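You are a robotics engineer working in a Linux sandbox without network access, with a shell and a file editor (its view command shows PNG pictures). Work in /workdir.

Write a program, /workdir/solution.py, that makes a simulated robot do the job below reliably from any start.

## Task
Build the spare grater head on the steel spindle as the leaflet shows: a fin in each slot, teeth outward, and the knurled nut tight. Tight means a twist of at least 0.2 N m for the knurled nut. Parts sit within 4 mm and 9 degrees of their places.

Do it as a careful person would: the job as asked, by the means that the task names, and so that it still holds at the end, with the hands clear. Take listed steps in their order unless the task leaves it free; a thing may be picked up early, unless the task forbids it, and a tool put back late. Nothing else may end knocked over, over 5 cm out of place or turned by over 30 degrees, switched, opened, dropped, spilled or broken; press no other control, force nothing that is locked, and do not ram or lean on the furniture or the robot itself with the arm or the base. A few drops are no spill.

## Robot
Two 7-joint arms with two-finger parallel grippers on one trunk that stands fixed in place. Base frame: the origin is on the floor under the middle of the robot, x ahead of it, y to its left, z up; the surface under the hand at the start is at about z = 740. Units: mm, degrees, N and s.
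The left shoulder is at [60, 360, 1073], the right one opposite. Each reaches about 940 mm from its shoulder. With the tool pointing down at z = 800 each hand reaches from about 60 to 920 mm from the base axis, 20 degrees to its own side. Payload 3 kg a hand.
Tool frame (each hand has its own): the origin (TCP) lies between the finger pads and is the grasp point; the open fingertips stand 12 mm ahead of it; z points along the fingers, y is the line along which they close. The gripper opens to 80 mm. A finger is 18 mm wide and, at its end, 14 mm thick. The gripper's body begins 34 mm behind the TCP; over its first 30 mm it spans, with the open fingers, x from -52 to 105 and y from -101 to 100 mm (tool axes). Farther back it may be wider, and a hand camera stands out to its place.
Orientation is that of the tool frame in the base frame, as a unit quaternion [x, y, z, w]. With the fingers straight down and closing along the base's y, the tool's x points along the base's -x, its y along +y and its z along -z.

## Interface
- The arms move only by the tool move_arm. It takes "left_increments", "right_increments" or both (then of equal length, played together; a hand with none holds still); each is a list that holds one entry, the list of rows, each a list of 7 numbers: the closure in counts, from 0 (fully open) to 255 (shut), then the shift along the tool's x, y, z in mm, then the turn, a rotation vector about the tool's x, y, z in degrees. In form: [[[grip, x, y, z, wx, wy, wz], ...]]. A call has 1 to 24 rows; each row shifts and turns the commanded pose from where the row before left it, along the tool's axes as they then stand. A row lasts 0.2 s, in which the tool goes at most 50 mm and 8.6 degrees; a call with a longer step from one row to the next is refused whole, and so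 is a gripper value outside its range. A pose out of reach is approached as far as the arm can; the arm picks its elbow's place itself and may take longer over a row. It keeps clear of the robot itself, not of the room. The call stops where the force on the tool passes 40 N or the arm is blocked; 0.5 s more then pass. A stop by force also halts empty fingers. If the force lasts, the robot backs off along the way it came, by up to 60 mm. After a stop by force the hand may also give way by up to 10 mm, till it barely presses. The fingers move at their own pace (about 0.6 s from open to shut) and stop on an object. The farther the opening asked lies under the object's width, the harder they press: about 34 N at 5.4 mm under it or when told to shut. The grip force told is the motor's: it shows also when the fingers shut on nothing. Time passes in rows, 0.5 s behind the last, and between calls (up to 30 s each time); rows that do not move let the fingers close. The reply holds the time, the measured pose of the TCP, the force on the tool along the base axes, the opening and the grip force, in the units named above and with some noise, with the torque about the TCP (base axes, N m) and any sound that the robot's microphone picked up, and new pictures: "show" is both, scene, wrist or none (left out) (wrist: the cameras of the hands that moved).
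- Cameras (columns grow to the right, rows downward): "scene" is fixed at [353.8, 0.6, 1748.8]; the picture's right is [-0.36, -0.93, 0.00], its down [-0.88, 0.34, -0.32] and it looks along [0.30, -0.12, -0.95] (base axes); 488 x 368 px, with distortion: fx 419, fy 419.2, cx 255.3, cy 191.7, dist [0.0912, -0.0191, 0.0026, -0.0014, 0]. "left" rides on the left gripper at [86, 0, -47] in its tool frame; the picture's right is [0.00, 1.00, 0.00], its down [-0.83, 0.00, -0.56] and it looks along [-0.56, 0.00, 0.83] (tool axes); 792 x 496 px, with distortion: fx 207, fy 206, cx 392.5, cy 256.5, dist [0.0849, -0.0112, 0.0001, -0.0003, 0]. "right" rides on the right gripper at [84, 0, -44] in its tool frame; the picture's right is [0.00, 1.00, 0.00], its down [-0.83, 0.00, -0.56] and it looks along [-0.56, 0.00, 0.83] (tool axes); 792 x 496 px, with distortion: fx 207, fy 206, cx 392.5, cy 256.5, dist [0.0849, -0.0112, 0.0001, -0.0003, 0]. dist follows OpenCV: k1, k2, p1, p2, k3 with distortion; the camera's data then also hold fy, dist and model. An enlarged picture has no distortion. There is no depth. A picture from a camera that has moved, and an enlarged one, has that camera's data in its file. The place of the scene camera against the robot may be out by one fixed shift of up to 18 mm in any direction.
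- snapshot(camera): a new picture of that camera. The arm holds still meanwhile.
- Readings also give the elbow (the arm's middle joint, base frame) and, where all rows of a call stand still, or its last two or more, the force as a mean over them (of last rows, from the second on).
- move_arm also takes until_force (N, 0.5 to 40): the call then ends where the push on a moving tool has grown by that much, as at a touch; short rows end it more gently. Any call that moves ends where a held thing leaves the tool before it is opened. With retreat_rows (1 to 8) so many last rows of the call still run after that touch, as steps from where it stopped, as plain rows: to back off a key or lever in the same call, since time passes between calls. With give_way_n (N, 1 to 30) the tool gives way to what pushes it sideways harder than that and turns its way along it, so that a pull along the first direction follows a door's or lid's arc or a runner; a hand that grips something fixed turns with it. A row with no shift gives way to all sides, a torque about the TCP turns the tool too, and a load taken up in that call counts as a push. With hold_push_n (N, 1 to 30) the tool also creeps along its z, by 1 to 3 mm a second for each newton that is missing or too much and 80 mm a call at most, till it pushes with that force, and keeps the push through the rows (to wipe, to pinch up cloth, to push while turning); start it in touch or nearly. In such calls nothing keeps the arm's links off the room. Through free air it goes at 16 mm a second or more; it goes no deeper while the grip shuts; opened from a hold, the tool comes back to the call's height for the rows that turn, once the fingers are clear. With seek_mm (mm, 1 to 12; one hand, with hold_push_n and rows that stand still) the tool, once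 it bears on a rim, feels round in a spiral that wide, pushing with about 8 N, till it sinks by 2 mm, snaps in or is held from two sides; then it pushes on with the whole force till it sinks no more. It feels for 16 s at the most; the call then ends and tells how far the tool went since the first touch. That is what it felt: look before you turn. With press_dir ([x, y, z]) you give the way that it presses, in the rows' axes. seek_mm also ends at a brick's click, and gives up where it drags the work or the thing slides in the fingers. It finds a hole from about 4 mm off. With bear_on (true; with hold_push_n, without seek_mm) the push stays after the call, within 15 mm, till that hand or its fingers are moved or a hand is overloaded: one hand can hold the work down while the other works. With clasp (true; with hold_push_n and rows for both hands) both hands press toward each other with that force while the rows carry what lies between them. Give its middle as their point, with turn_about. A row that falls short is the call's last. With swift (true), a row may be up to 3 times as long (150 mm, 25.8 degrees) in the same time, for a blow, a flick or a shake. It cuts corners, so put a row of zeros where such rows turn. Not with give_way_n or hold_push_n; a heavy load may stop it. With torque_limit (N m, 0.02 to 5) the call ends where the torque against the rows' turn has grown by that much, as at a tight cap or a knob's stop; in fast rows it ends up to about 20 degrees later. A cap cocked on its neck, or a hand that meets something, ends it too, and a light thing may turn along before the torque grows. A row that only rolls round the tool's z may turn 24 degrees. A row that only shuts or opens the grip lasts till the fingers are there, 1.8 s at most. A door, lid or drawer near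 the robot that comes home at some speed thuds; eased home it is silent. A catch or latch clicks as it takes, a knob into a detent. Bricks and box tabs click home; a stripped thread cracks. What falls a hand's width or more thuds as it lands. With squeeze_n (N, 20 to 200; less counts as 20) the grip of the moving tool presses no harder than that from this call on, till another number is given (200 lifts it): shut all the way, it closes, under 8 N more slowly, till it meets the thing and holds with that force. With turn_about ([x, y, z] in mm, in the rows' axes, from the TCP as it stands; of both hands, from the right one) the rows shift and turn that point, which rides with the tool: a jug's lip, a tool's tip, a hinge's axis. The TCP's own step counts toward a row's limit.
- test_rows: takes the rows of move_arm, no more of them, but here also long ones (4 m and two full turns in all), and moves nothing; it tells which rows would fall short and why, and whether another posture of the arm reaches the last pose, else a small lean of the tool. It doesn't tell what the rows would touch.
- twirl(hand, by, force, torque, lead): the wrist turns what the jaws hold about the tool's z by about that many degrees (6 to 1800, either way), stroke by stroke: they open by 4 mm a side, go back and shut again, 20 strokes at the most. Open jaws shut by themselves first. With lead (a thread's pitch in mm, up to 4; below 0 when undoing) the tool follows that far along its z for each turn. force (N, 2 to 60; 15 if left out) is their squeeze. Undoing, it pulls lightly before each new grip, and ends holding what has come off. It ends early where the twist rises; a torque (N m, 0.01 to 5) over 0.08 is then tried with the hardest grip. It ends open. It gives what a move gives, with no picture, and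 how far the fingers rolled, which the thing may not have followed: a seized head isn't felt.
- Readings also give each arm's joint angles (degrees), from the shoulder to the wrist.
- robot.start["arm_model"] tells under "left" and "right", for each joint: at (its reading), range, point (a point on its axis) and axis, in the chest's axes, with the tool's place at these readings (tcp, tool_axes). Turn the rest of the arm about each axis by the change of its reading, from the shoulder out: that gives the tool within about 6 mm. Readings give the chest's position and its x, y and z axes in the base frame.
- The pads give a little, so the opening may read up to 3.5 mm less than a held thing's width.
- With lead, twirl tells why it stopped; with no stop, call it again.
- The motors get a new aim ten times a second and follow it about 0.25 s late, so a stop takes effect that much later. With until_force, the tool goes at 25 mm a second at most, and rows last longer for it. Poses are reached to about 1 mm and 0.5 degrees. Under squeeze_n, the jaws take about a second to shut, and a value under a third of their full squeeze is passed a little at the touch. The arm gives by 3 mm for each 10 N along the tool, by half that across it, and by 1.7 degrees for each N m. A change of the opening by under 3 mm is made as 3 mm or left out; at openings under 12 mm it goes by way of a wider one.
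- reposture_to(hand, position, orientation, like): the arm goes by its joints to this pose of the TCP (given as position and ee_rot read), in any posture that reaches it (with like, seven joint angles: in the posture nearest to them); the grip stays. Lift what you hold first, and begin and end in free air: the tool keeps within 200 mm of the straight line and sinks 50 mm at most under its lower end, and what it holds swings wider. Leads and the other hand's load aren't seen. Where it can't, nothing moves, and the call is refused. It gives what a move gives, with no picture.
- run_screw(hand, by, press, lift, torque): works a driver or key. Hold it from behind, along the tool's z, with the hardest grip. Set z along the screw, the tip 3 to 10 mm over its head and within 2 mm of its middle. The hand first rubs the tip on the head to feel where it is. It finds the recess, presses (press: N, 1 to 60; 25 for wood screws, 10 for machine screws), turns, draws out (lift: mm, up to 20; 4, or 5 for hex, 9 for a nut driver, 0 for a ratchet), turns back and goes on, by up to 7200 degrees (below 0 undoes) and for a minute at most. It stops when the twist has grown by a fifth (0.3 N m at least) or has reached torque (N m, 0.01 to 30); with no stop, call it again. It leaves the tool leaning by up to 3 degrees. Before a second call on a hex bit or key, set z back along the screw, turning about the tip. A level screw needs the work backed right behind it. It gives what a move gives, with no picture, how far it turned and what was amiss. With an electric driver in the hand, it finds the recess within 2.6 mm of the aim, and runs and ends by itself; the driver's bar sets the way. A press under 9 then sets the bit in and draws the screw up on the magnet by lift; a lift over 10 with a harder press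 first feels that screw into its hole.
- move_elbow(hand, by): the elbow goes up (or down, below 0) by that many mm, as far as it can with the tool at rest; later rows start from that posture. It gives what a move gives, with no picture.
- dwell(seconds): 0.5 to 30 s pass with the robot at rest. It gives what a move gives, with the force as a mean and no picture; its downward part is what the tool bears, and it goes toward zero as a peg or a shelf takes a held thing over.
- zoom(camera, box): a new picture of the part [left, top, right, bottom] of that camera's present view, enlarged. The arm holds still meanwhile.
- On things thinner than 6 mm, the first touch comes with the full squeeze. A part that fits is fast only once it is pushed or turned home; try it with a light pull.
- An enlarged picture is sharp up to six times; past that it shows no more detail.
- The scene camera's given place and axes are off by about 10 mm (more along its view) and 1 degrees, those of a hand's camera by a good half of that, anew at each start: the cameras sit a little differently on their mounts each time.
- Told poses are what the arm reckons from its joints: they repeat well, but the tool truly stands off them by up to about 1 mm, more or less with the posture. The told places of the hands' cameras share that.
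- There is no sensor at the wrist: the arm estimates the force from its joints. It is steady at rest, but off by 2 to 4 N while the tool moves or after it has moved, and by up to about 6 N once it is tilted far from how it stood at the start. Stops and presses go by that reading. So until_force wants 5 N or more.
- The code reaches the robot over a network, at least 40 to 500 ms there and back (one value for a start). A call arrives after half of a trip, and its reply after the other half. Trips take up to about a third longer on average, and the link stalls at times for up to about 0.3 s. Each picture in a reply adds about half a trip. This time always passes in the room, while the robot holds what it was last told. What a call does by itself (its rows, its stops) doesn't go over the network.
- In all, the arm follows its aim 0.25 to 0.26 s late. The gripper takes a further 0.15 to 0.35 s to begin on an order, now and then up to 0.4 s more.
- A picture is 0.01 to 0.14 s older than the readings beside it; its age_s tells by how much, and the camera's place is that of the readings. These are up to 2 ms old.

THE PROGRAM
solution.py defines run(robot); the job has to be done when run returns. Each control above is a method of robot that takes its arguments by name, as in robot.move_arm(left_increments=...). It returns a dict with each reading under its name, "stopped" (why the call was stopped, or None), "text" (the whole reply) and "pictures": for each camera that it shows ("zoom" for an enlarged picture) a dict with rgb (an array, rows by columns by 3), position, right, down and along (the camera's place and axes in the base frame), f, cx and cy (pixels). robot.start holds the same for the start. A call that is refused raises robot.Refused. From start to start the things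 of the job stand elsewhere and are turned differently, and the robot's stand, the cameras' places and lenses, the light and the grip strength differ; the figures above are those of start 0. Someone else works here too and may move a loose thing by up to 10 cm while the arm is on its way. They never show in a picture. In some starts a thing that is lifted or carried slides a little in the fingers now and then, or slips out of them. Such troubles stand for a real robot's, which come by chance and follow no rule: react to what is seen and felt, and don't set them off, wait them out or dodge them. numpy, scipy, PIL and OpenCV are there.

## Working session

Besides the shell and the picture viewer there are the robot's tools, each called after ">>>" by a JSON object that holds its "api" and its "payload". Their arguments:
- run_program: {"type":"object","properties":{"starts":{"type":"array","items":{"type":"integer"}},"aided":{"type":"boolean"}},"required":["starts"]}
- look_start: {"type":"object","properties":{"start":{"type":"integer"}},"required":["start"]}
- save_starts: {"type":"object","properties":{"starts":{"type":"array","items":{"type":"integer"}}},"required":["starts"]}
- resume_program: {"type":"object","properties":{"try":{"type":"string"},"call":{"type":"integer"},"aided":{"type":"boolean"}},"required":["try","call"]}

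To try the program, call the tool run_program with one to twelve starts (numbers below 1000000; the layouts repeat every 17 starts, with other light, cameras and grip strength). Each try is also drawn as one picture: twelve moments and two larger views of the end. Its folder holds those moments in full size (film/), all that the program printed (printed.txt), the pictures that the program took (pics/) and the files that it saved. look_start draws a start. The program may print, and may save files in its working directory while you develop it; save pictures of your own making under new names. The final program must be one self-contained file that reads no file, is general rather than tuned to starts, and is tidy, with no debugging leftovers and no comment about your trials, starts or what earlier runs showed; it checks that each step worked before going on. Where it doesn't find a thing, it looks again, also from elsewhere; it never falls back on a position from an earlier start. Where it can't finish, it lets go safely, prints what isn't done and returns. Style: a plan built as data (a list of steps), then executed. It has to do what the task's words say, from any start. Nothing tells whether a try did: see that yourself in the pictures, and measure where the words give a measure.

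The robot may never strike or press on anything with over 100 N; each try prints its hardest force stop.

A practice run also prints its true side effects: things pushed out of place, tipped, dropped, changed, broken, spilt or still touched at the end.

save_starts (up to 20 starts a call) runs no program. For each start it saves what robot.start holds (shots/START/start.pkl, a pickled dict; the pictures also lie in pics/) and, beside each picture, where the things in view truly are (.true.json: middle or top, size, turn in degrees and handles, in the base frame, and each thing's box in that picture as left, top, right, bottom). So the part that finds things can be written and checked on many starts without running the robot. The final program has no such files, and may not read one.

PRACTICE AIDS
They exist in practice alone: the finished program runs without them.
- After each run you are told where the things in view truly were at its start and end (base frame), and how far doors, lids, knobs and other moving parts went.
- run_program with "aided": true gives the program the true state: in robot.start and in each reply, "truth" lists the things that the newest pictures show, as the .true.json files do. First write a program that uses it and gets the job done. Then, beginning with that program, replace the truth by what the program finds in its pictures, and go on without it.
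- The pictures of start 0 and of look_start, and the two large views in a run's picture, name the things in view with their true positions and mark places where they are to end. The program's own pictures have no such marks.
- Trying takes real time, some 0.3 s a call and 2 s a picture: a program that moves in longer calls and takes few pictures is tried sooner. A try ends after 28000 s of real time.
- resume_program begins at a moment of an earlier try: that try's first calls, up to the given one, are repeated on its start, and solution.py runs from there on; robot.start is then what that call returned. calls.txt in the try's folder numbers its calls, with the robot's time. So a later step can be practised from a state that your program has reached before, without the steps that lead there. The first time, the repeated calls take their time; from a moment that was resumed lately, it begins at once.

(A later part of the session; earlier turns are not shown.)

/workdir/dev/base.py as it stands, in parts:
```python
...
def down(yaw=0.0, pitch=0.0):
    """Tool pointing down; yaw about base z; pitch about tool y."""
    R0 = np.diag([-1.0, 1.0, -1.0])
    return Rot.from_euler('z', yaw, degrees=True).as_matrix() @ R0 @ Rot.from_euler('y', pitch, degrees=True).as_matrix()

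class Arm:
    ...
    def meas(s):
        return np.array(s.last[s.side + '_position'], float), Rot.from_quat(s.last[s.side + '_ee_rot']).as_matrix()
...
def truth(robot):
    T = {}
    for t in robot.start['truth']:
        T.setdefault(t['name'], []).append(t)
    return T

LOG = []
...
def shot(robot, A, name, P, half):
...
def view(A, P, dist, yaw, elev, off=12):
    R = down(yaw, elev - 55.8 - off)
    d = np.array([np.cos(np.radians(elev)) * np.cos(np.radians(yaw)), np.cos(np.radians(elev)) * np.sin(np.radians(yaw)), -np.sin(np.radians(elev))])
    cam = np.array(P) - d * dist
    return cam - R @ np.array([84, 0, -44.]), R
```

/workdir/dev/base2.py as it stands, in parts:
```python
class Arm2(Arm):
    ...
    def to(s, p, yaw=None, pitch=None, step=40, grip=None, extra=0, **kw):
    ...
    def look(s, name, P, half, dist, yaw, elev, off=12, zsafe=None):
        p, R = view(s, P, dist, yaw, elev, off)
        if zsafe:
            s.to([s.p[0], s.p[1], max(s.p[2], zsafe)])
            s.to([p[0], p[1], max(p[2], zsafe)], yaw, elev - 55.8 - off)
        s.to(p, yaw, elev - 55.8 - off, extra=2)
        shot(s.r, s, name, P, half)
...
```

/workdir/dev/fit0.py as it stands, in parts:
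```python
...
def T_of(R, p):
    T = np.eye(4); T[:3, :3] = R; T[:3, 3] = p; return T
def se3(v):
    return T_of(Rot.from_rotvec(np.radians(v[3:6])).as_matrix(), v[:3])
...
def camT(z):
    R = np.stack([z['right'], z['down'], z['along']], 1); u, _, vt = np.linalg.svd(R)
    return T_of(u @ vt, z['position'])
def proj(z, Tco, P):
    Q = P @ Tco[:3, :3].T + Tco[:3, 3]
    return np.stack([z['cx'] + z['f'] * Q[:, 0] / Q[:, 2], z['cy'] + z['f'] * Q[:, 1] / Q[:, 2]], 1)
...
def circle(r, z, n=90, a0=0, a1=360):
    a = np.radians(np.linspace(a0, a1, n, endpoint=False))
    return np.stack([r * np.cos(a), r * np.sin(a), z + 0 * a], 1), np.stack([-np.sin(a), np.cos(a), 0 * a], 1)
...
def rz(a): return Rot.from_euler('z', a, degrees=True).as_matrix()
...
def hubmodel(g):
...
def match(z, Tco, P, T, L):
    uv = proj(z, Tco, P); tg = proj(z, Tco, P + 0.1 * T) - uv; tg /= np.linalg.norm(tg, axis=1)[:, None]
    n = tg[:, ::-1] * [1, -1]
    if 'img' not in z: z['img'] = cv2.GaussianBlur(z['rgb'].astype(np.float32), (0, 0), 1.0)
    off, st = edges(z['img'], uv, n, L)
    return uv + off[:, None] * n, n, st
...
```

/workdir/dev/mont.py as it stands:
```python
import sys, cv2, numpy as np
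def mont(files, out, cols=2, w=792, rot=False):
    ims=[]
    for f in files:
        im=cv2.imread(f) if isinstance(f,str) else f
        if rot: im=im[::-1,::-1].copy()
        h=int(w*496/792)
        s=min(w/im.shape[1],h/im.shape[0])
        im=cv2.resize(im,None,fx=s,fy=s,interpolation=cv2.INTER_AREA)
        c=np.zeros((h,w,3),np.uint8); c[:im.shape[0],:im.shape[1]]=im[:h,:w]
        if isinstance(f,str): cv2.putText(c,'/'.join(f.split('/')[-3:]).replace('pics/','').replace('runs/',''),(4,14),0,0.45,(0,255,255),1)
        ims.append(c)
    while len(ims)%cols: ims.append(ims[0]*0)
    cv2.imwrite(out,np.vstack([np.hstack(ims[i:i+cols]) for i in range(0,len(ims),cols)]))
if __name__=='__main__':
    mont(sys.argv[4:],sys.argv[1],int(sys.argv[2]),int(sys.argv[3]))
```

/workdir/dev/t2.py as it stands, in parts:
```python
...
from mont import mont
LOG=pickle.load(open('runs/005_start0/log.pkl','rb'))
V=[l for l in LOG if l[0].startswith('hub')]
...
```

View /workdir/tmp/a.png

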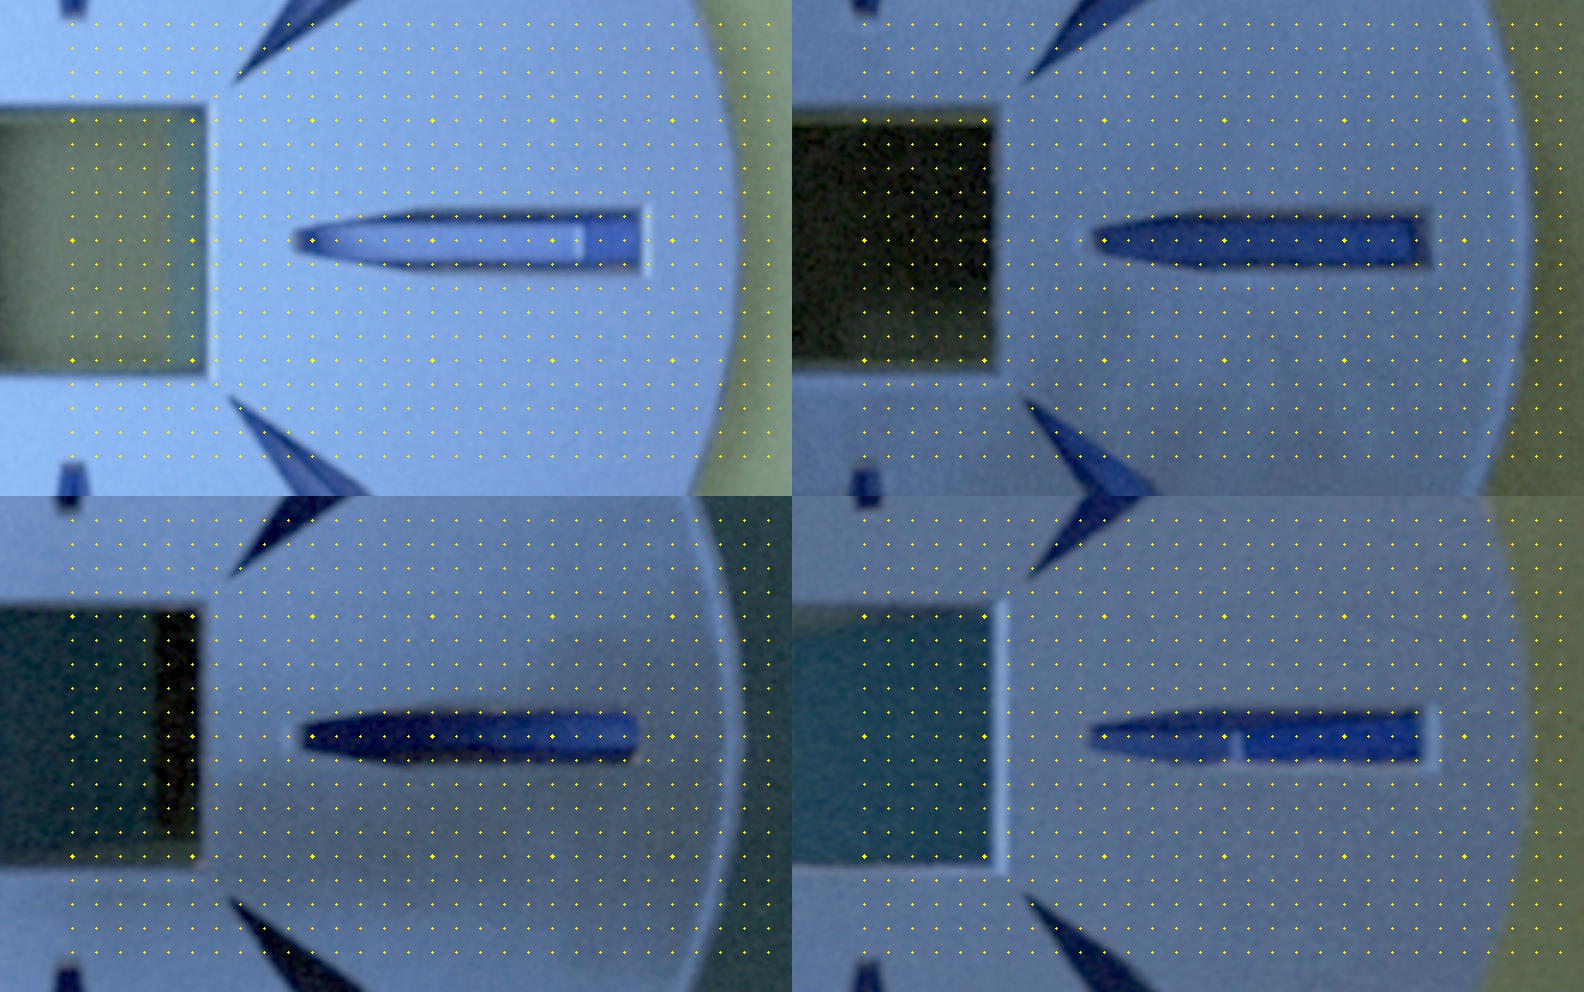

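```bash
cd /workdir; cat > dev/t3.py <<'EOF'
import sys; sys.path.insert(0,'dev')
from fit0 import *
for i in range(17):
    s=pickle.load(open(f'shots/{i}/start.pkl','rb')); out=[]
    for h in ('left','right'):
        z=s['pictures'][h]; T=T_of(Rot.from_quat(s[h+'_ee_rot']).as_matrix(),s[h+'_position'])
        C=np.linalg.inv(T)@camT(z)
        g=z['rgb'].astype(float).max(2)[300:390]; 
        m=cv2.morphologyEx((g<45).astype(np.uint8),cv2.MORPH_OPEN,np.ones((5,5)))
        b=[]
        for a0,a1 in((270,335),(450,520)):
            n,lab,st,c=cv2.connectedComponentsWithStats(m[:,a0:a1]); 
            if n>1: k=1+np.argmax(st[1:,4]); b+= [round(c[k,0]+a0),round(c[k,1]+300)]
        out.append(f"{C[:3,3].round(1)} {C[:3,2].round(3)} f{z['f']} {z['fy']} {z['cx']} {z['cy']} k{z['dist'][0]} {b}")
    print(i,*out)
EOF
python3 dev/t3.py
cat dev/base.py dev/base2.py > solution.py; cat >> solution.py <<'EOF'

def run(robot):
    T = truth(robot)
    A = Arm2(robot, 'right')
    H = np.array(T['slotted hub'][0]['centre']) + [0, 0, 7]
    A.look('hub0', H, 32, 150, 0, 56, 0, zsafe=850)
    for i, h in enumerate((32, 32, 31, 33, 34, 36, 40)):
        shot(robot, A, f'hubs{i}', H + [0, i * 0.7, 0], h)
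    for i, d in enumerate([(0, 0, 10), (0, 0, -10), (0, 0, -10), (0, 0, 10), (10, 0, 0), (-10, 0, 0), (-10, 0, 0), (10, 0, 0), (0, 10, 0), (0, -10, 0), (0, -10, 0), (0, 10, 0)]):
        A.to(A.p + d, extra=2); shot(robot, A, f'hubm{i}', H, 32)
    for i, y in enumerate((-30, -60, -30, 0, 30, 60, 90, 120, 90, 60, 0)):
        A.to(A.p, y, extra=2); shot(robot, A, f'huby{i}', H, 32)
    pickle.dump(LOG, open('log.pkl', 'wb'))
EOF
```

```text
0 [ 86.1  -0.  -47.3] [-0.562 -0.001  0.827] f207.0 206.0 392.5 256.5 k0.0849 [303, 350, 492, 350] [ 83.4   0.2 -44.4] [-0.562 -0.001  0.827] f207.0 206.0 392.5 256.5 k0.0849 [303, 341, 487, 344]
1 [ 85.    0.4 -47.7] [-0.562 -0.002  0.827] f207.0 206.0 392.5 256.5 k0.0849 [297, 355, 509, 351] [ 85.9  -0.4 -47. ] [-0.563 -0.001  0.826] f207.0 206.0 392.5 256.5 k0.0849 [289, 350, 496, 350]
2 [ 86.2  -0.7 -47.8] [-0.563 -0.001  0.827] f207.0 206.0 392.5 256.5 k0.0849 [295, 342, 503, 343] [ 85.9   0.7 -47.2] [-0.563 -0.001  0.826] f207.0 206.0 392.5 256.5 k0.0849 [276, 372, 497, 374]
3 [ 86.4  -0.8 -47.5] [-0.561  0.     0.828] f207.0 206.0 392.5 256.5 k0.0849 [281, 343, 499, 355] [ 86.1   0.4 -47.4] [-0.561  0.002  0.828] f207.0 206.0 392.5 256.5 k0.0849 [284, 337, 486, 335]
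4 [ 86.4  -0.1 -47.4] [-0.561 -0.     0.828] f207.0 206.0 392.5 256.5 k0.0849 [286, 360, 506, 358] [ 85.6   0.4 -47. ] [-0.562 -0.002  0.827] f207.0 206.0 392.5 256.5 k0.0849 [300, 351, 503, 352]
5 [ 86.2  -0.7 -47.5] [-0.562  0.001  0.827] f207.0 206.0 392.5 256.5 k0.0849 [287, 335, 486, 336] [ 85.9   0.5 -46.9] [-0.562  0.     0.827] f207.0 206.0 392.5 256.5 k0.0849 [290, 355, 487, 354]
6 [ 85.2   0.2 -47.5] [-0.562 -0.     0.827] f207.0 206.0 392.5 256.5 k0.0849 [283, 362, 502, 362] [ 85.8  -0.3 -47. ] [-0.561 -0.     0.828] f207.0 206.0 392.5 256.5 k0.0849 [272, 361, 494, 366]
7 [ 85.9  -0.6 -47.8] [-0.563 -0.     0.827] f207.0 206.0 392.5 256.5 k0.0849 [290, 347, 502, 347] [ 86.2   0.3 -47.2] [-0.564  0.     0.826] f207.0 206.0 392.5 256.5 k0.0849 [288, 352, 504, 348]
8 [ 84.9  -0.2 -47.5] [-0.562 -0.001  0.827] f207.0 206.0 392.5 256.5 k0.0849 [284, 362, 498, 364] [ 85.9  -0.6 -46.7] [-0.563  0.     0.826] f207.0 206.0 392.5 256.5 k0.0849 [289, 353, 508, 356]
9 [ 85.2   0.6 -47.8] [-0.563 -0.001  0.826] f207.0 206.0 392.5 256.5 k0.0849 [279, 370, 509, 372] [ 85.7  -0.5 -46.8] [-0.564 -0.002  0.826] f207.0 206.0 392.5 256.5 k0.0849 [272, 372, 493, 356]
10 [ 85.8  -0.8 -47.6] [-0.562  0.     0.827] f207.0 206.0 392.5 256.5 k0.0849 [277, 372, 505, 369] [ 86.3   0.1 -47. ] [-0.562  0.     0.827] f207.0 206.0 392.5 256.5 k0.0849 [295, 343, 487, 340]
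11 [ 86.3   0.9 -47.8] [-0.561 -0.001  0.828] f207.0 206.0 392.5 256.5 k0.0849 [297, 354, 502, 352] [ 85.1   0.  -47.1] [-0.562 -0.001  0.827] f207.0 206.0 392.5 256.5 k0.0849 [290, 359, 499, 360]
12 [ 85.2   0.6 -47.3] [-0.562 -0.     0.827] f207.0 206.0 392.5 256.5 k0.0849 [285, 370, 508, 370] [ 85.5  -0.5 -46.9] [-0.562 -0.001  0.827] f207.0 206.0 392.5 256.5 k0.0849 [280, 354, 498, 355]
13 [ 85.5   1.  -47.4] [-0.562  0.     0.827] f207.0 206.0 392.5 256.5 k0.0849 [271, 355, 476, 367] [ 85.3  -0.2 -47.2] [-0.562 -0.001  0.827] f207.0 206.0 392.5 256.5 k0.0849 [296, 352, 503, 350]
14 [ 85.7   0.4 -47.2] [-0.562  0.     0.827] f207.0 206.0 392.5 256.5 k0.0849 [287, 340, 485, 357] [ 85.7   0.2 -47. ] [-0.563 -0.     0.826] f207.0 206.0 392.5 256.5 k0.0849 [295, 355, 502, 353]
15 [ 86.2  -0.8 -47.5] [-0.564 -0.001  0.826] f207.0 206.0 392.5 256.5 k0.0849 [285, 341, 501, 342] [ 86.2   0.3 -47. ] [-0.563 -0.002  0.826] f207.0 206.0 392.5 256.5 k0.0849 [282, 361, 498, 364]
16 [ 86.    0.9 -47.2] [-0.563  0.001  0.827] f207.0 206.0 392.5 256.5 k0.0849 [281, 373, 500, 376] [ 85.5   0.1 -47.1] [-0.562  0.     0.827] f207.0 206.0 392.5 256.5 k0.0849 [281, 371, 497, 356]
```

>>> {"api": "run_program", "payload": {"starts": [0], "aided": true}}

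```text
start 0: the program ran to its end; ended at 52 s after 57 calls; force stops 0; side effects: none; picture: runs/006_start0/film.png
truly, at the start (base frame, mm): brass back plate middle [775.0, 92.0, 760.0], turned 1.0 degrees; slotted hub middle [469.0, -91.0, 747.0], turned -175.0 degrees; toothed fin middle [596.0, 67.0, 772.0], turned 178.0 degrees; toothed fin middle [595.0, 29.0, 772.0], turned 178.0 degrees; toothed fin middle [593.0, -9.0, 772.0], turned 178.0 degrees; toothed fin middle [591.0, -47.0, 772.0], turned 178.0 degrees; toothed fin middle [590.0, -85.0, 772.0], turned 178.0 degrees; toothed fin middle [588.0, -123.0, 772.0], turned 178.0 degrees; toothed fin middle [587.0, -161.0, 772.0], turned 178.0 degrees; toothed fin middle [585.0, -199.0, 772.0], turned 178.0 degrees; nose cap middle [817.0, 2.0, 749.0], turned -125.0 degrees; fibre washer middle [700.0, 91.0, 759.0], turned 1.0 degrees; knurled nut middle [821.0, -291.0, 750.0], turned -31.0 degrees; steel spindle middle [735.0, -45.0, 825.0], turned -90.0 degrees; fin holder middle [597.0, -66.0, 747.0], turned -92.0 degrees; perforated sleeve middle [645.0, 285.0, 769.0], turned 0.0 degrees
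truly, at the end (base frame, mm): brass back plate middle [775.0, 92.0, 760.0], turned 1.0 degrees; slotted hub middle [469.0, -91.0, 747.0], turned -175.0 degrees; toothed fin middle [596.0, 67.0, 772.0], turned 178.0 degrees; toothed fin middle [595.0, 29.0, 772.0], turned 178.0 degrees; toothed fin middle [593.0, -9.0, 772.0], turned 178.0 degrees; toothed fin middle [591.0, -47.0, 772.0], turned 178.0 degrees; toothed fin middle [590.0, -85.0, 772.0], turned 178.0 degrees; toothed fin middle [588.0, -123.0, 772.0], turned 178.0 degrees; toothed fin middle [587.0, -161.0, 772.0], turned 178.0 degrees; toothed fin middle [585.0, -199.0, 772.0], turned 178.0 degrees; nose cap middle [817.0, 2.0, 749.0], turned -125.0 degrees; fibre washer middle [700.0, 91.0, 759.0], turned 1.0 degrees; knurled nut middle [821.0, -291.0, 750.0], turned -31.0 degrees; fin holder middle [597.0, -66.0, 747.0], turned -92.0 degrees; steel spindle middle [735.0, -45.0, 825.0], turned -90.0 degrees; washer rest middle [740.0, 91.0, 749.0], turned -89.0 degrees
```

```bash
cd /workdir; cat > dev/t4.py <<'EOF'
import sys; sys.path.insert(0,'dev')
from fit0 import *
X=se3(np.array([ -1.355,0.83,-17.414,-0.022,0.155,-0.435])); O=T_of(rz(-174.9),[469.645,-90.582,753.632]); g=[27.699,1.227,23.647,5.568]
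for run in ('006','005'):
  for name,z,last,r in pickle.load(open(f'runs/{run}_start0/log.pkl','rb')):
    if not name.startswith('hub'): continue
    T=T_of(Rot.from_quat(last['right_ee_rot']).as_matrix(),last['right_position']); C=np.linalg.inv(T)@camT(z)
    Tco=np.linalg.inv(camT(z)@X)@O; P,Tg=hubmodel(g); x=np.zeros(4)
    po=lambda y:Tco@se3(np.r_[y[:3],0,0,y[3]])
    for L in (8,4,3):
        q,n,st=match(z,po(x),P,Tg,L)
        x=least_squares(lambda y:((proj(z,po(y),P)-q)*n).sum(1),x,loss='soft_l1',f_scale=.5).x
    print(name.ljust(7),C[:3,3].round(1),z['f'],z['cx'],z['cy'],'obj',(O[:3,:3]@x[:3]).round(2),x[3].round(2),z['age_s'],last['right_joint angles'])
EOF
export OMP_NUM_THREADS=1; python3 dev/t4.py
```

```text
hub0    [ 83.8   0.1 -44.3] 1157.7 398.5 260.3 obj [ 0.14  0.03 -0.32] 0.03 0.038 [22.3, 16.0, 10.1, 139.4, -6.6, 25.0, 38.1]
hubs0   [ 83.8   0.1 -44.4] 1157.7 398.5 260.3 obj [ 0.13  0.03 -0.24] 0.03 0.02 [22.3, 16.0, 10.1, 139.4, -6.6, 25.0, 38.1]
hubs1   [ 83.7   0.1 -44.4] 1157.7 393.1 260.3 obj [ 0.22  0.03 -0.25] 0.04 0.049 [22.3, 16.0, 10.1, 139.4, -6.6, 25.0, 38.1]
hubs2   [ 83.7   0.1 -44.4] 1199.3 387.3 260.7 obj [ 0.22  0.02 -0.24] 0.04 0.025 [22.3, 16.0, 10.1, 139.4, -6.6, 25.0, 38.1]
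hubs3   [ 83.8   0.1 -44.3] 1132.5 382.6 260.0 obj [ 0.12  0.03 -0.32] 0.02 0.04 [22.3, 16.0, 10.1, 139.4, -6.6, 25.0, 38.1]
hubs4   [ 83.7   0.1 -44.3] 1096.8 377.8 262.3 obj [ 0.2   0.02 -0.32] 0.02 0.026 [22.3, 16.0, 10.1, 139.4, -6.6, 25.0, 38.1]
hubs5   [ 83.8   0.1 -44.3] 1037.7 373.9 258.9 obj [ 0.11  0.02 -0.32] 0.03 0.041 [22.3, 16.0, 10.1, 139.4, -6.6, 25.0, 38.1]
hubs6   [ 83.8   0.1 -44.3] 929.8 374.2 257.9 obj [ 0.09  0.02 -0.3 ] 0.0 0.027 [22.3, 16.0, 10.1, 139.4, -6.6, 25.0, 38.1]
hubm0   [ 83.6   0.4 -44.2] 1225.2 395.7 299.2 obj [ 0.09  0.17 -0.25] 0.04 0.028 [22.1, 14.5, 10.5, 139.5, -5.9, 26.3, 37.6]
hubm1   [ 83.6   0.1 -44.3] 1166.2 398.5 257.5 obj [ 0.06 -0.04 -0.21] 0.03 0.035 [22.3, 16.0, 10.1, 139.4, -6.6, 25.0, 38.1]
hubm2   [ 83.7   0.4 -44.2] 1096.8 393.3 220.0 obj [ 0.19  0.14 -0.03] 0.02 0.022 [22.6, 17.6, 9.7, 139.2, -7.3, 23.7, 38.5]
hubm3   [ 83.3   0.5 -44.1] 1157.7 395.9 260.3 obj [ 0.22  0.19 -0.1 ] 0.04 0.023 [22.3, 16.0, 10.1, 139.4, -6.6, 25.0, 38.0]
hubm4   [ 83.5   0.1 -44.2] 1121.3 401.1 327.1 obj [ 0.09  0.15 -0.19] 0.03 0.044 [22.0, 17.0, 9.9, 137.6, -6.6, 25.7, 37.4]
hubm5   [ 83.4   0.2 -44. ] 1170.7 395.9 263.2 obj [ 0.21  0.2  -0.21] 0.04 0.035 [22.3, 16.0, 10.1, 139.3, -6.6, 25.0, 38.0]
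hubm6   [ 83.6   0.2 -44.1] 1211.5 392.8 202.4 obj [0.2  0.15 0.01] 0.05 0.019 [22.6, 15.1, 10.3, 140.9, -6.5, 24.3, 38.6]
hubm7   [ 83.7   0.1 -44.2] 1157.7 395.9 260.3 obj [ 0.2   0.05 -0.12] 0.03 0.023 [22.3, 16.0, 10.1, 139.4, -6.6, 25.0, 38.0]
hubm8   [ 83.6   0.2 -44.1] 1171.7 472.9 257.4 obj [ 0.05 -0.03 -0.16] 0.06 0.048 [23.2, 16.6, 10.2, 138.3, -6.8, 25.5, 39.2]
hubm9   [ 83.7   0.2 -44. ] 1170.7 395.9 257.6 obj [-0.09  0.1  -0.3 ] 0.03 0.018 [22.4, 16.0, 10.1, 139.4, -6.6, 25.0, 38.0]
hubm10  [ 83.8   0.3 -44.4] 1171.7 318.9 263.0 obj [ 0.13  0.06 -0.02] -0.0 0.049 [21.5, 15.3, 9.9, 140.5, -6.3, 24.5, 36.8]
hubm11  [ 83.6   0.1 -44.3] 1170.7 395.9 263.2 obj [ 0.2   0.19 -0.16] 0.07 0.03 [22.3, 16.0, 10.1, 139.3, -6.6, 25.0, 38.0]
huby0   [ 83.7  -0.1 -44.3] 1166.2 398.5 263.1 obj [-0.18  0.02  0.33] 0.07 0.029 [27.8, 15.8, 5.1, 139.4, -3.2, 24.9, 65.6]
huby1   [ 83.7   0.2 -44.5] 1157.7 398.5 260.3 obj [-0.11  0.33  0.76] -0.01 0.027 [33.1, 15.7, 0.1, 139.5, 0.1, 24.7, 93.0]
huby2   [ 83.7  -0.1 -44.4] 1157.7 398.5 260.3 obj [-0.22 -0.12  0.3 ] 0.06 0.026 [27.9, 15.7, 5.0, 139.5, -3.1, 24.8, 65.5]
huby3   [ 83.7  -0.1 -44.5] 1166.2 398.5 263.1 obj [0.19 0.   0.02] 0.04 0.018 [22.6, 16.0, 9.8, 139.3, -6.3, 25.0, 38.0]
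huby4   [ 83.8  -0.  -44.6] 1165.6 393.1 263.1 obj [ 0.05  0.16 -0.12] 0.04 0.027 [17.3, 16.3, 14.7, 139.3, -9.7, 25.2, 10.3]
huby5   [ 83.6   0.  -44.2] 1157.7 393.1 260.3 obj [-0.08  0.28 -0.34] 0.01 0.029 [12.0, 16.9, 19.6, 139.1, -13.5, 25.5, -16.9]
huby6   [ 83.6  -0.1 -44.4] 1170.7 395.9 257.6 obj [-0.19  0.01  0.15] -0.01 0.031 [6.5, 17.6, 24.7, 139.0, -17.4, 25.8, -44.3]
huby7   [ 83.8  -0.3 -44.3] 1170.7 395.9 257.6 obj [ 0.04 -0.12  0.36] 0.0 0.02 [0.8, 18.5, 29.9, 138.8, -21.4, 26.3, -71.4]
huby8   [ 83.6  -0.4 -44.2] 1170.7 395.9 257.6 obj [-0.14  0.03 -0.06] 0.01 0.032 [6.5, 17.6, 24.6, 139.0, -17.3, 25.8, -44.3]
huby9   [ 83.6  -0.1 -44.3] 1170.7 390.3 257.6 obj [-0.1   0.31 -0.29] 0.04 0.024 [12.0, 16.9, 19.5, 139.1, -13.4, 25.5, -17.2]
huby10  [ 83.6   0.2 -44.3] 1166.2 398.5 263.1 obj [ 0.13 -0.03 -0.09] 0.04 0.023 [22.9, 16.0, 9.6, 139.3, -6.1, 25.0, 37.6]
hub0    [ 83.8   0.1 -44.3] 1170.7 395.9 263.2 obj [ 0.15 -0.03 -0.28] 0.03 0.028 [22.3, 15.9, 10.1, 139.4, -6.5, 25.1, 38.0]
hub1    [ 83.7   0.4 -44.3] 1157.7 401.2 265.8 obj [-0.23  0.1   0.63] 0.0 0.045 [31.3, 15.7, 1.8, 139.4, -1.1, 24.8, 94.1]
hub2    [ 83.5  -0.2 -44.1] 1170.7 395.9 263.2 obj [ 0.06  0.16 -0.45] 0.01 0.046 [13.4, 16.6, 18.3, 139.1, -12.3, 25.7, -17.9]
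hub3    [ 83.8  -0.5 -44.3] 1170.7 395.9 257.6 obj [ 0.   -0.04  0.31] -0.01 0.038 [4.2, 17.9, 26.8, 138.9, -19.2, 26.1, -72.6]
hub4    [ 84.1  -0.2 -44.5] 1157.7 395.9 254.7 obj [ 0.14 -0.06  0.53] -0.03 0.018 [-6.5, 20.2, 36.5, 138.4, -26.3, 27.3, -127.8]
hub5    [ 83.9  -0.2 -44.1] 1170.7 401.2 257.6 obj [-0.08 -0.05 -0.26] -0.03 0.037 [16.2, 14.9, 16.2, 144.0, -102.3, 19.1, -50.1]
hub6    [ 83.5  -0.4 -44.3] 1255.1 392.9 708.0 obj [0.   0.11 0.18] -0.04 0.026 [11.3, 14.0, 24.8, 135.2, -9.8, 31.9, -46.1]
hub7    [ 83.5   0.2 -44.3] 1157.7 395.9 260.3 obj [-0.07 -0.13  0.61] -0.01 0.036 [16.1, 31.7, 11.5, 111.6, 7.8, 63.5, 22.3]
hub8    [ 83.8   0.3 -44.4] 1256.4 401.9 258.0 obj [-0.16  0.16 -0.29] 0.03 0.048 [22.7, 3.1, 13.1, 145.6, -0.9, 31.3, 36.5]
hub9    [ 83.5  -0.  -44.2] 1077.0 403.2 50.9 obj [ 0.15  0.1  -0.19] 0.03 0.035 [23.6, 18.6, 9.4, 141.2, -7.9, 20.6, 39.9]
hub10   [ 83.5  -0.  -44.4] 1268.5 401.7 815.6 obj [-0.19 -0.21 -0.02] 0.07 0.034 [19.5, 11.5, 10.7, 131.0, -3.1, 37.8, 32.4]
hub11   [ 83.5  -0.  -44.2] 877.8 401.9 -73.2 obj [ 0.24 -0.   -0.09] -0.0 0.019 [24.8, 23.7, 7.7, 139.9, -10.0, 16.8, 41.4]
```

```bash
cd /workdir; cat > dev/t5.py <<'EOF'
import sys; sys.path.insert(0,'dev')
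from fit0 import *
from mont import mont
X=se3(np.array([ -1.355,0.83,-17.414,-0.022,0.155,-0.435]))
D={l[0]:l for l in pickle.load(open('runs/005_start0/log.pkl','rb'))}
def rect(z,Tco,o,ex,ey,u0,u1,v0,v1,s,step=5):
    us=np.arange(u0,u1,1/s); vs=np.arange(v1,v0,-1/s); U,V=np.meshgrid(us,vs)
    P=np.array(o)+U.reshape(-1,1)*np.array(ex)+V.reshape(-1,1)*np.array(ey)
    uv=proj(z,Tco,P).reshape(len(vs),len(us),2).astype(np.float32)
    im=cv2.remap(z['rgb'][:,:,::-1].copy(),uv[...,0],uv[...,1],cv2.INTER_CUBIC); im=(255*(im/255.)**.7).astype(np.uint8)
    for a in range(int(np.ceil(u0)),int(u1)):
        for b in range(int(np.ceil(v0)),int(v1)):
            c=(int(round((a-u0)*s)),int(round((v1-b)*s)))
            if a%step==0 and b%step==0: cv2.circle(im,c,2,(0,0,255),-1)
            elif 0<=c[1]<im.shape[0] and c[0]<im.shape[1]: im[c[1],c[0]]=(0,255,255)
            if a==int(np.ceil(u0)) and b%step==0: cv2.putText(im,str(b),(0,c[1]+4),0,.4,(255,255,255))
            if b==int(np.ceil(v0))+1 and a%step==0: cv2.putText(im,str(a),(c[0]-6,c[1]),0,.4,(255,255,255))
    return im
W=lambda n:(D[n][1],np.linalg.inv(camT(D[n][1])@X))
if __name__=='__main__':
    ims=[rect(*W('sq0'),[735.5,-44.6,0],[0,-1,0],[0,0,1],-16,16,780,840,14),
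         rect(*W('sq1'),[735.5,-44.6,0],[.7071,-.7071,0],[0,0,1],-16,16,780,840,14),
         rect(*W('tip0'),[735.5,-44.6,0],[0,-1,0],[0,0,1],-10,10,845,905,14)]
    a=np.radians(178); e=np.array([np.cos(a),np.sin(a),0]); n=np.array([0,-1,0])
    ims.append(rect(*W('fin0'),np.array([585.5,-198.6,0])+n*.9,e,[0,0,1],-16,16,745,805,14))
    cv2.imwrite('tmp/a.png',np.hstack([i[:840] for i in ims]))
EOF
python3 dev/t5.py
```

```text
(no output)
```

View /workdir/tmp/a.png

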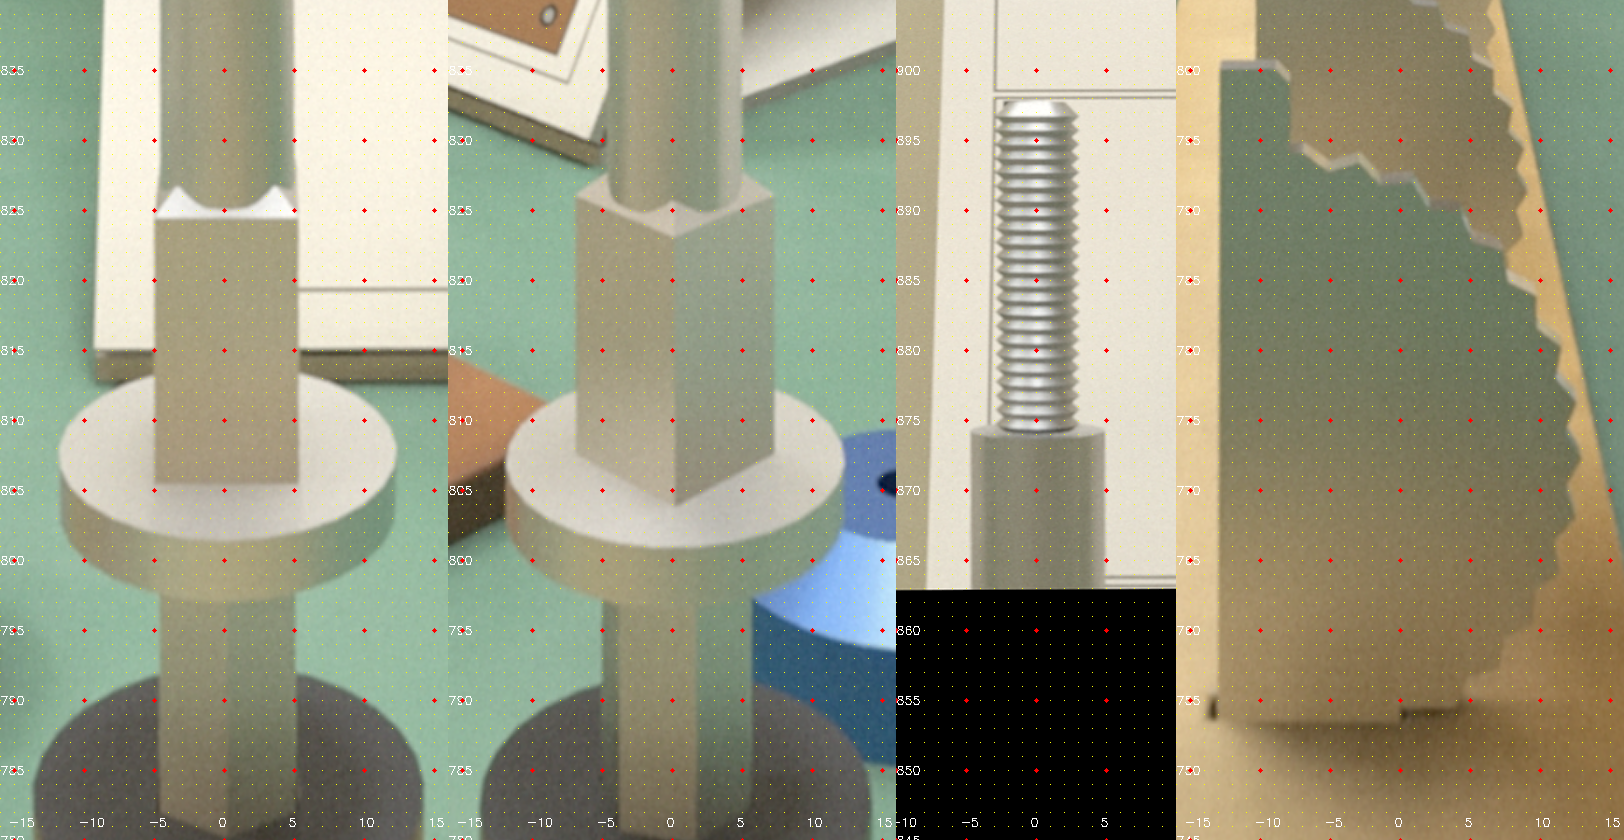

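```bash
cd /workdir; cat > dev/base2.py <<'EOF'

class Arm2(Arm):
    def __init__(s, robot, side, yaw=0.0):
        Arm.__init__(s, robot, side); s.yaw = yaw; s.sync()
    def sync(s):
        s.p, s.R = s.meas()
        y = np.degrees(np.arctan2(-s.R[0, 1], s.R[1, 1])); s.yaw += (y - s.yaw + 180) % 360 - 180
        B = down(s.yaw).T @ s.R; s.pitch = np.degrees(np.arctan2(B[0, 2], B[2, 2]))
    def to(s, p, yaw=None, pitch=None, step=40, grip=None, extra=0, **kw):
        yaw = s.yaw if yaw is None else yaw; pitch = s.pitch if pitch is None else pitch
        p = np.array(p, float); p0, y0, t0 = s.p.copy(), s.yaw, s.pitch
        n = int(max(1, np.ceil(np.linalg.norm(p - p0) / step), np.ceil(np.hypot(yaw - y0, pitch - t0) / 8)))
        rows = []
        for k in range(1, n + 1):
            a = k / n
            rows += s.rows(p0 + a * (p - p0), down(y0 + a * (yaw - y0), t0 + a * (pitch - t0)), 49, 8.5, grip)
        rows += [[s.grip, 0, 0, 0, 0, 0, 0]] * extra
        s.yaw, s.pitch = yaw, pitch
        for i in range(0, len(rows), 24):
            s.last = s.r.move_arm(**{s.side + '_increments': [rows[i:i + 24]]}, **kw)
            if s.last['stopped']:
                print('  stopped:', s.last['stopped']); s.sync(); break
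        m, R = s.meas()
        if np.linalg.norm(m - s.p) > 2.5:
            print('  short', np.round(s.p, 1), m, s.last[s.side + '_joint angles'], s.last['text'].split('chest axes')[-1][40:]); s.sync()
        return s.last
    def look(s, name, P, half, dist, yaw, elev, off=12, zsafe=None):
        p, R = view(s, P, dist, yaw, elev, off)
        if zsafe:
            s.to([s.p[0], s.p[1], max(s.p[2], zsafe)])
            s.to([p[0], p[1], max(p[2], zsafe)], yaw, elev - 55.8 - off)
        s.to(p, yaw, elev - 55.8 - off, extra=2)
        shot(s.r, s, name, P, half)
    def say(s, tag=''):
        L = s.last; h = s.side
        print(tag, L['clock'], L[h + '_position'], 'F', L[h + '_wrist_force'], 'T', L[h + '_wrist_torque'], 'op', L[h + '_opening'], L[h + '_gripper_force'], L[h + '_joint angles'], [l for l in L['text'].split('\n') if not l.startswith(('left', 'right', 'chest', 'clock'))])
    def jaws(s, w, **kw):
        s.to(s.p, grip=int(round(255 * (1 - w / 80))), **kw)
def tr(robot, name):
    r = robot.snapshot(camera='scene')
    print('   truth', [(t['name'], t['centre'], t['yaw'], t['tilt']) for t in r['truth'] if t['name'] in name])
EOF
cat dev/base.py dev/base2.py > solution.py; cat >> solution.py <<'EOF'

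def run(robot):
    T = truth(robot)
    A = Arm2(robot, 'right'); B = Arm2(robot, 'left')
    S = np.array([735, -45, 0.])
    A.to([480, -380, 1050])
    P = np.array(T['brass back plate'][0]['centre'])
    B.to([720, 120, 1000], -195, 35); B.say('above')
    off = down(-195, 35) @ [0, 0, 5.0]
    B.to(P - off + [0, 0, 60]); B.to(P - off, step=15, until_force=8); B.say('at plate')
    shot(robot, B, 'p0', P, 45)
    B.jaws(0); B.say('shut')
    B.to(B.p + [0, 0, 30], step=15); B.to([B.p[0], B.p[1], 940]); B.say('up')
    shot(robot, B, 'p1', B.p + off, 35)
    B.to(S - off + [0, 0, 925], -200); B.say('over')
    A.look('s0', S + [0, 0, 870], 70, 260, 80, 15, -15, zsafe=1000)
    B.to(S - off + [0, 0, 810.5], step=5, until_force=7); B.say('down')
    shot(robot, A, 's1', S + [0, 0, 860], 70)
    shot(robot, B, 'p2', B.p + off, 40)
    B.jaws(66); B.say('open')
    B.to(B.p + [0, 0, 110], step=20); B.say('up')
    shot(robot, A, 's2', S + [0, 0, 830], 40)
    B.to([480, 380, 1050], -90, 0, grip=0)
    tr(robot, 'brass back plate')
    H = np.array(T['slotted hub'][0]['centre']) + [0, 0, 6.5]
    A.to([A.p[0], A.p[1], 1000]); A.to([470, -100, 1000], 185, 35)
    off = down(185, 35) @ [0, 0, 3.0]
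    A.to(H - off + [0, 0, 60]); A.to(H - off, step=15, until_force=8); A.say('at hub')
    A.jaws(0); A.say('shut')
    A.to(A.p + [0, 0, 30], step=15); A.to([A.p[0], A.p[1], 950]); A.say('up')
    off = down(180, 35) @ [0, 0, 3.0]
    A.to(S - off + [0, 0, 930], 180); A.say('over')
    shot(robot, A, 'h1', A.p + off, 35)
    B.look('s3', S + [0, 0, 870], 70, 260, -80, 15, -15, zsafe=1000)
    A.to(S - off + [0, 0, 826], step=5, until_force=7); A.say('down')
    shot(robot, B, 's4', S + [0, 0, 860], 70)
    shot(robot, A, 'h2', A.p + off, 40)
    A.jaws(64); A.say('open')
    A.to(A.p + [0, 0, 100], step=20); A.say('up')
    shot(robot, B, 's5', S + [0, 0, 830], 40)
    tr(robot, 'slotted hub')
    pickle.dump(LOG, open('log.pkl', 'wb'))
EOF
```

```text
(no output)
```

>>> {"api": "run_program", "payload": {"starts": [0], "aided": true}}

```text
start 0: the program ran to its end; ended at 71 s after 43 calls; force stops 0; side effects: none; picture: runs/007_start0/film.png
truly, at the start (base frame, mm): brass back plate middle [775.0, 92.0, 760.0], turned 1.0 degrees; slotted hub middle [469.0, -91.0, 747.0], turned -175.0 degrees; toothed fin middle [596.0, 67.0, 772.0], turned 178.0 degrees; toothed fin middle [595.0, 29.0, 772.0], turned 178.0 degrees; toothed fin middle [593.0, -9.0, 772.0], turned 178.0 degrees; toothed fin middle [591.0, -47.0, 772.0], turned 178.0 degrees; toothed fin middle [590.0, -85.0, 772.0], turned 178.0 degrees; toothed fin middle [588.0, -123.0, 772.0], turned 178.0 degrees; toothed fin middle [587.0, -161.0, 772.0], turned 178.0 degrees; toothed fin middle [585.0, -199.0, 772.0], turned 178.0 degrees; nose cap middle [817.0, 2.0, 749.0], turned -125.0 degrees; fibre washer middle [700.0, 91.0, 759.0], turned 1.0 degrees; knurled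 nut middle [821.0, -291.0, 750.0], turned -31.0 degrees; steel spindle middle [735.0, -45.0, 825.0], turned -90.0 degrees; fin holder middle [597.0, -66.0, 747.0], turned -92.0 degrees; perforated sleeve middle [645.0, 285.0, 769.0], turned 0.0 degrees
truly, at the end (base frame, mm): brass back plate middle [735.0, -45.0, 810.0], turned -4.0 degrees; slotted hub middle [735.0, -45.0, 819.0], turned 180.0 degrees; toothed fin middle [596.0, 67.0, 772.0], turned 178.0 degrees; toothed fin middle [595.0, 29.0, 772.0], turned 178.0 degrees; toothed fin middle [593.0, -9.0, 772.0], turned 178.0 degrees; toothed fin middle [591.0, -47.0, 772.0], turned 178.0 degrees; toothed fin middle [590.0, -85.0, 772.0], turned 178.0 degrees; toothed fin middle [588.0, -123.0, 772.0], turned 178.0 degrees; toothed fin middle [587.0, -161.0, 772.0], turned 178.0 degrees; toothed fin middle [585.0, -199.0, 772.0], turned 178.0 degrees; nose cap middle [817.0, 2.0, 749.0], turned -125.0 degrees; fibre washer middle [700.0, 91.0, 759.0], turned 1.0 degrees; knurled nut middle [821.0, -291.0, 750.0], turned -31.0 degrees; steel spindle middle [735.0, -45.0, 825.0], turned -90.0 degrees; washer rest middle [740.0, 91.0, 749.0], turned -89.0 degrees; fin holder middle [597.0, -66.0, 747.0], turned -92.0 degrees
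above 7.9 [720.5, 119.4, 1000.9] F [2.5, -0.7, 1.1] T [0.13, 0.38, -0.19] op 79.9 0.1 [-5.5, 22.8, 24.2, 113.2, -41.0, 13.4, -143.9] []
at plate 12.7 [772.2, 92.9, 764.5] F [2.1, 0.2, 0.9] T [0.15, 0.31, -0.15] op 79.9 0.0 [14.9, 57.5, 0.1, 87.3, -58.2, 0.1, -122.2] []
shut 14.9 [772.2, 93.1, 764.5] F [2.0, 0.2, 0.9] T [0.16, 0.31, -0.14] op 55.8 34.2 [14.9, 57.5, 0.0, 87.3, -58.2, 0.2, -122.1] []
up 17.5 [771.8, 93.4, 939.0] F [1.6, 1.1, 0.4] T [-0.07, 0.35, -0.15] op 55.8 34.0 [1.5, 37.3, 18.8, 98.8, -46.7, 14.2, -139.5] []
over 20.0 [732.7, -42.1, 928.7] F [2.4, 0.2, 0.0] T [-0.07, 0.42, -0.37] op 55.8 34.3 [14.4, 41.8, 17.5, 91.7, -50.6, 18.1, -131.5] []
down 31.7 [732.3, -43.6, 814.1] F [2.1, 1.0, 3.4] T [0.1, 0.26, -0.17] op 55.8 34.1 [20.8, 54.1, 8.3, 85.3, -57.9, 10.6, -121.8] []
open 33.5 [731.9, -43.7, 813.1] F [2.1, -0.4, 0.3] T [0.03, 0.22, -0.28] op 65.9 0.1 [20.9, 54.2, 8.2, 85.3, -58.0, 10.6, -121.7] []
up 35.4 [731.3, -44.3, 922.5] F [2.4, 0.6, 1.5] T [0.07, 0.46, -0.29] op 65.9 0.1 [14.4, 42.4, 17.8, 91.3, -51.1, 18.6, -131.1] []
   truth [('brass back plate', [735.0, -45.0, 810.0], -4.0, 0)]
at hub 49.5 [468.2, -91.7, 756.0] F [-1.7, -0.8, 1.0] T [0.28, -0.28, 0.16] op 79.9 0.1 [16.2, 29.6, 15.3, 134.3, -128.2, 25.9, -32.8] []
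shut 51.3 [468.1, -91.7, 756.1] F [-1.8, -0.6, 1.2] T [0.27, -0.29, 0.14] op 54.7 33.8 [16.2, 29.6, 15.3, 134.4, -128.3, 26.0, -32.7] []
up 54.1 [466.9, -91.8, 950.3] F [-1.9, -0.5, -1.4] T [0.06, -0.37, -0.03] op 54.7 34.1 [16.7, -3.7, 12.6, 148.4, -77.9, 13.3, -81.9] []
over 56.4 [733.5, -45.0, 932.6] F [-1.0, 0.3, -1.1] T [0.23, -0.29, -0.05] op 54.7 34.5 [12.4, 34.5, 13.6, 99.7, -59.1, 23.2, -107.9] []
down 66.8 [734.5, -45.6, 828.8] F [-1.6, -0.2, -2.1] T [0.05, -0.37, 0.0] op 54.7 34.2 [17.8, 45.8, 5.9, 94.4, -69.5, 17.1, -95.5] []
open 68.8 [734.4, -45.6, 828.8] F [-1.6, 0.0, -1.3] T [0.01, -0.39, -0.01] op 63.7 0.0 [17.7, 45.8, 6.0, 94.4, -69.5, 17.1, -95.6] []
up 70.5 [735.1, -46.0, 928.9] F [-0.7, -1.0, -1.6] T [0.27, -0.33, -0.05] op 63.7 0.2 [12.4, 35.0, 13.4, 99.3, -59.0, 23.1, -107.9] []
   truth [('slotted hub', [735.0, -45.0, 819.0], 180.0, 0)]
```

```bash
cd /workdir; R=runs/007_start0; python3 dev/mont.py tmp/a.png 3 528 $R/z_{p0,p1,s0,s1,p2,s2,h1,s3,s4,h2,s5}.png
```

```text
(no output)
```

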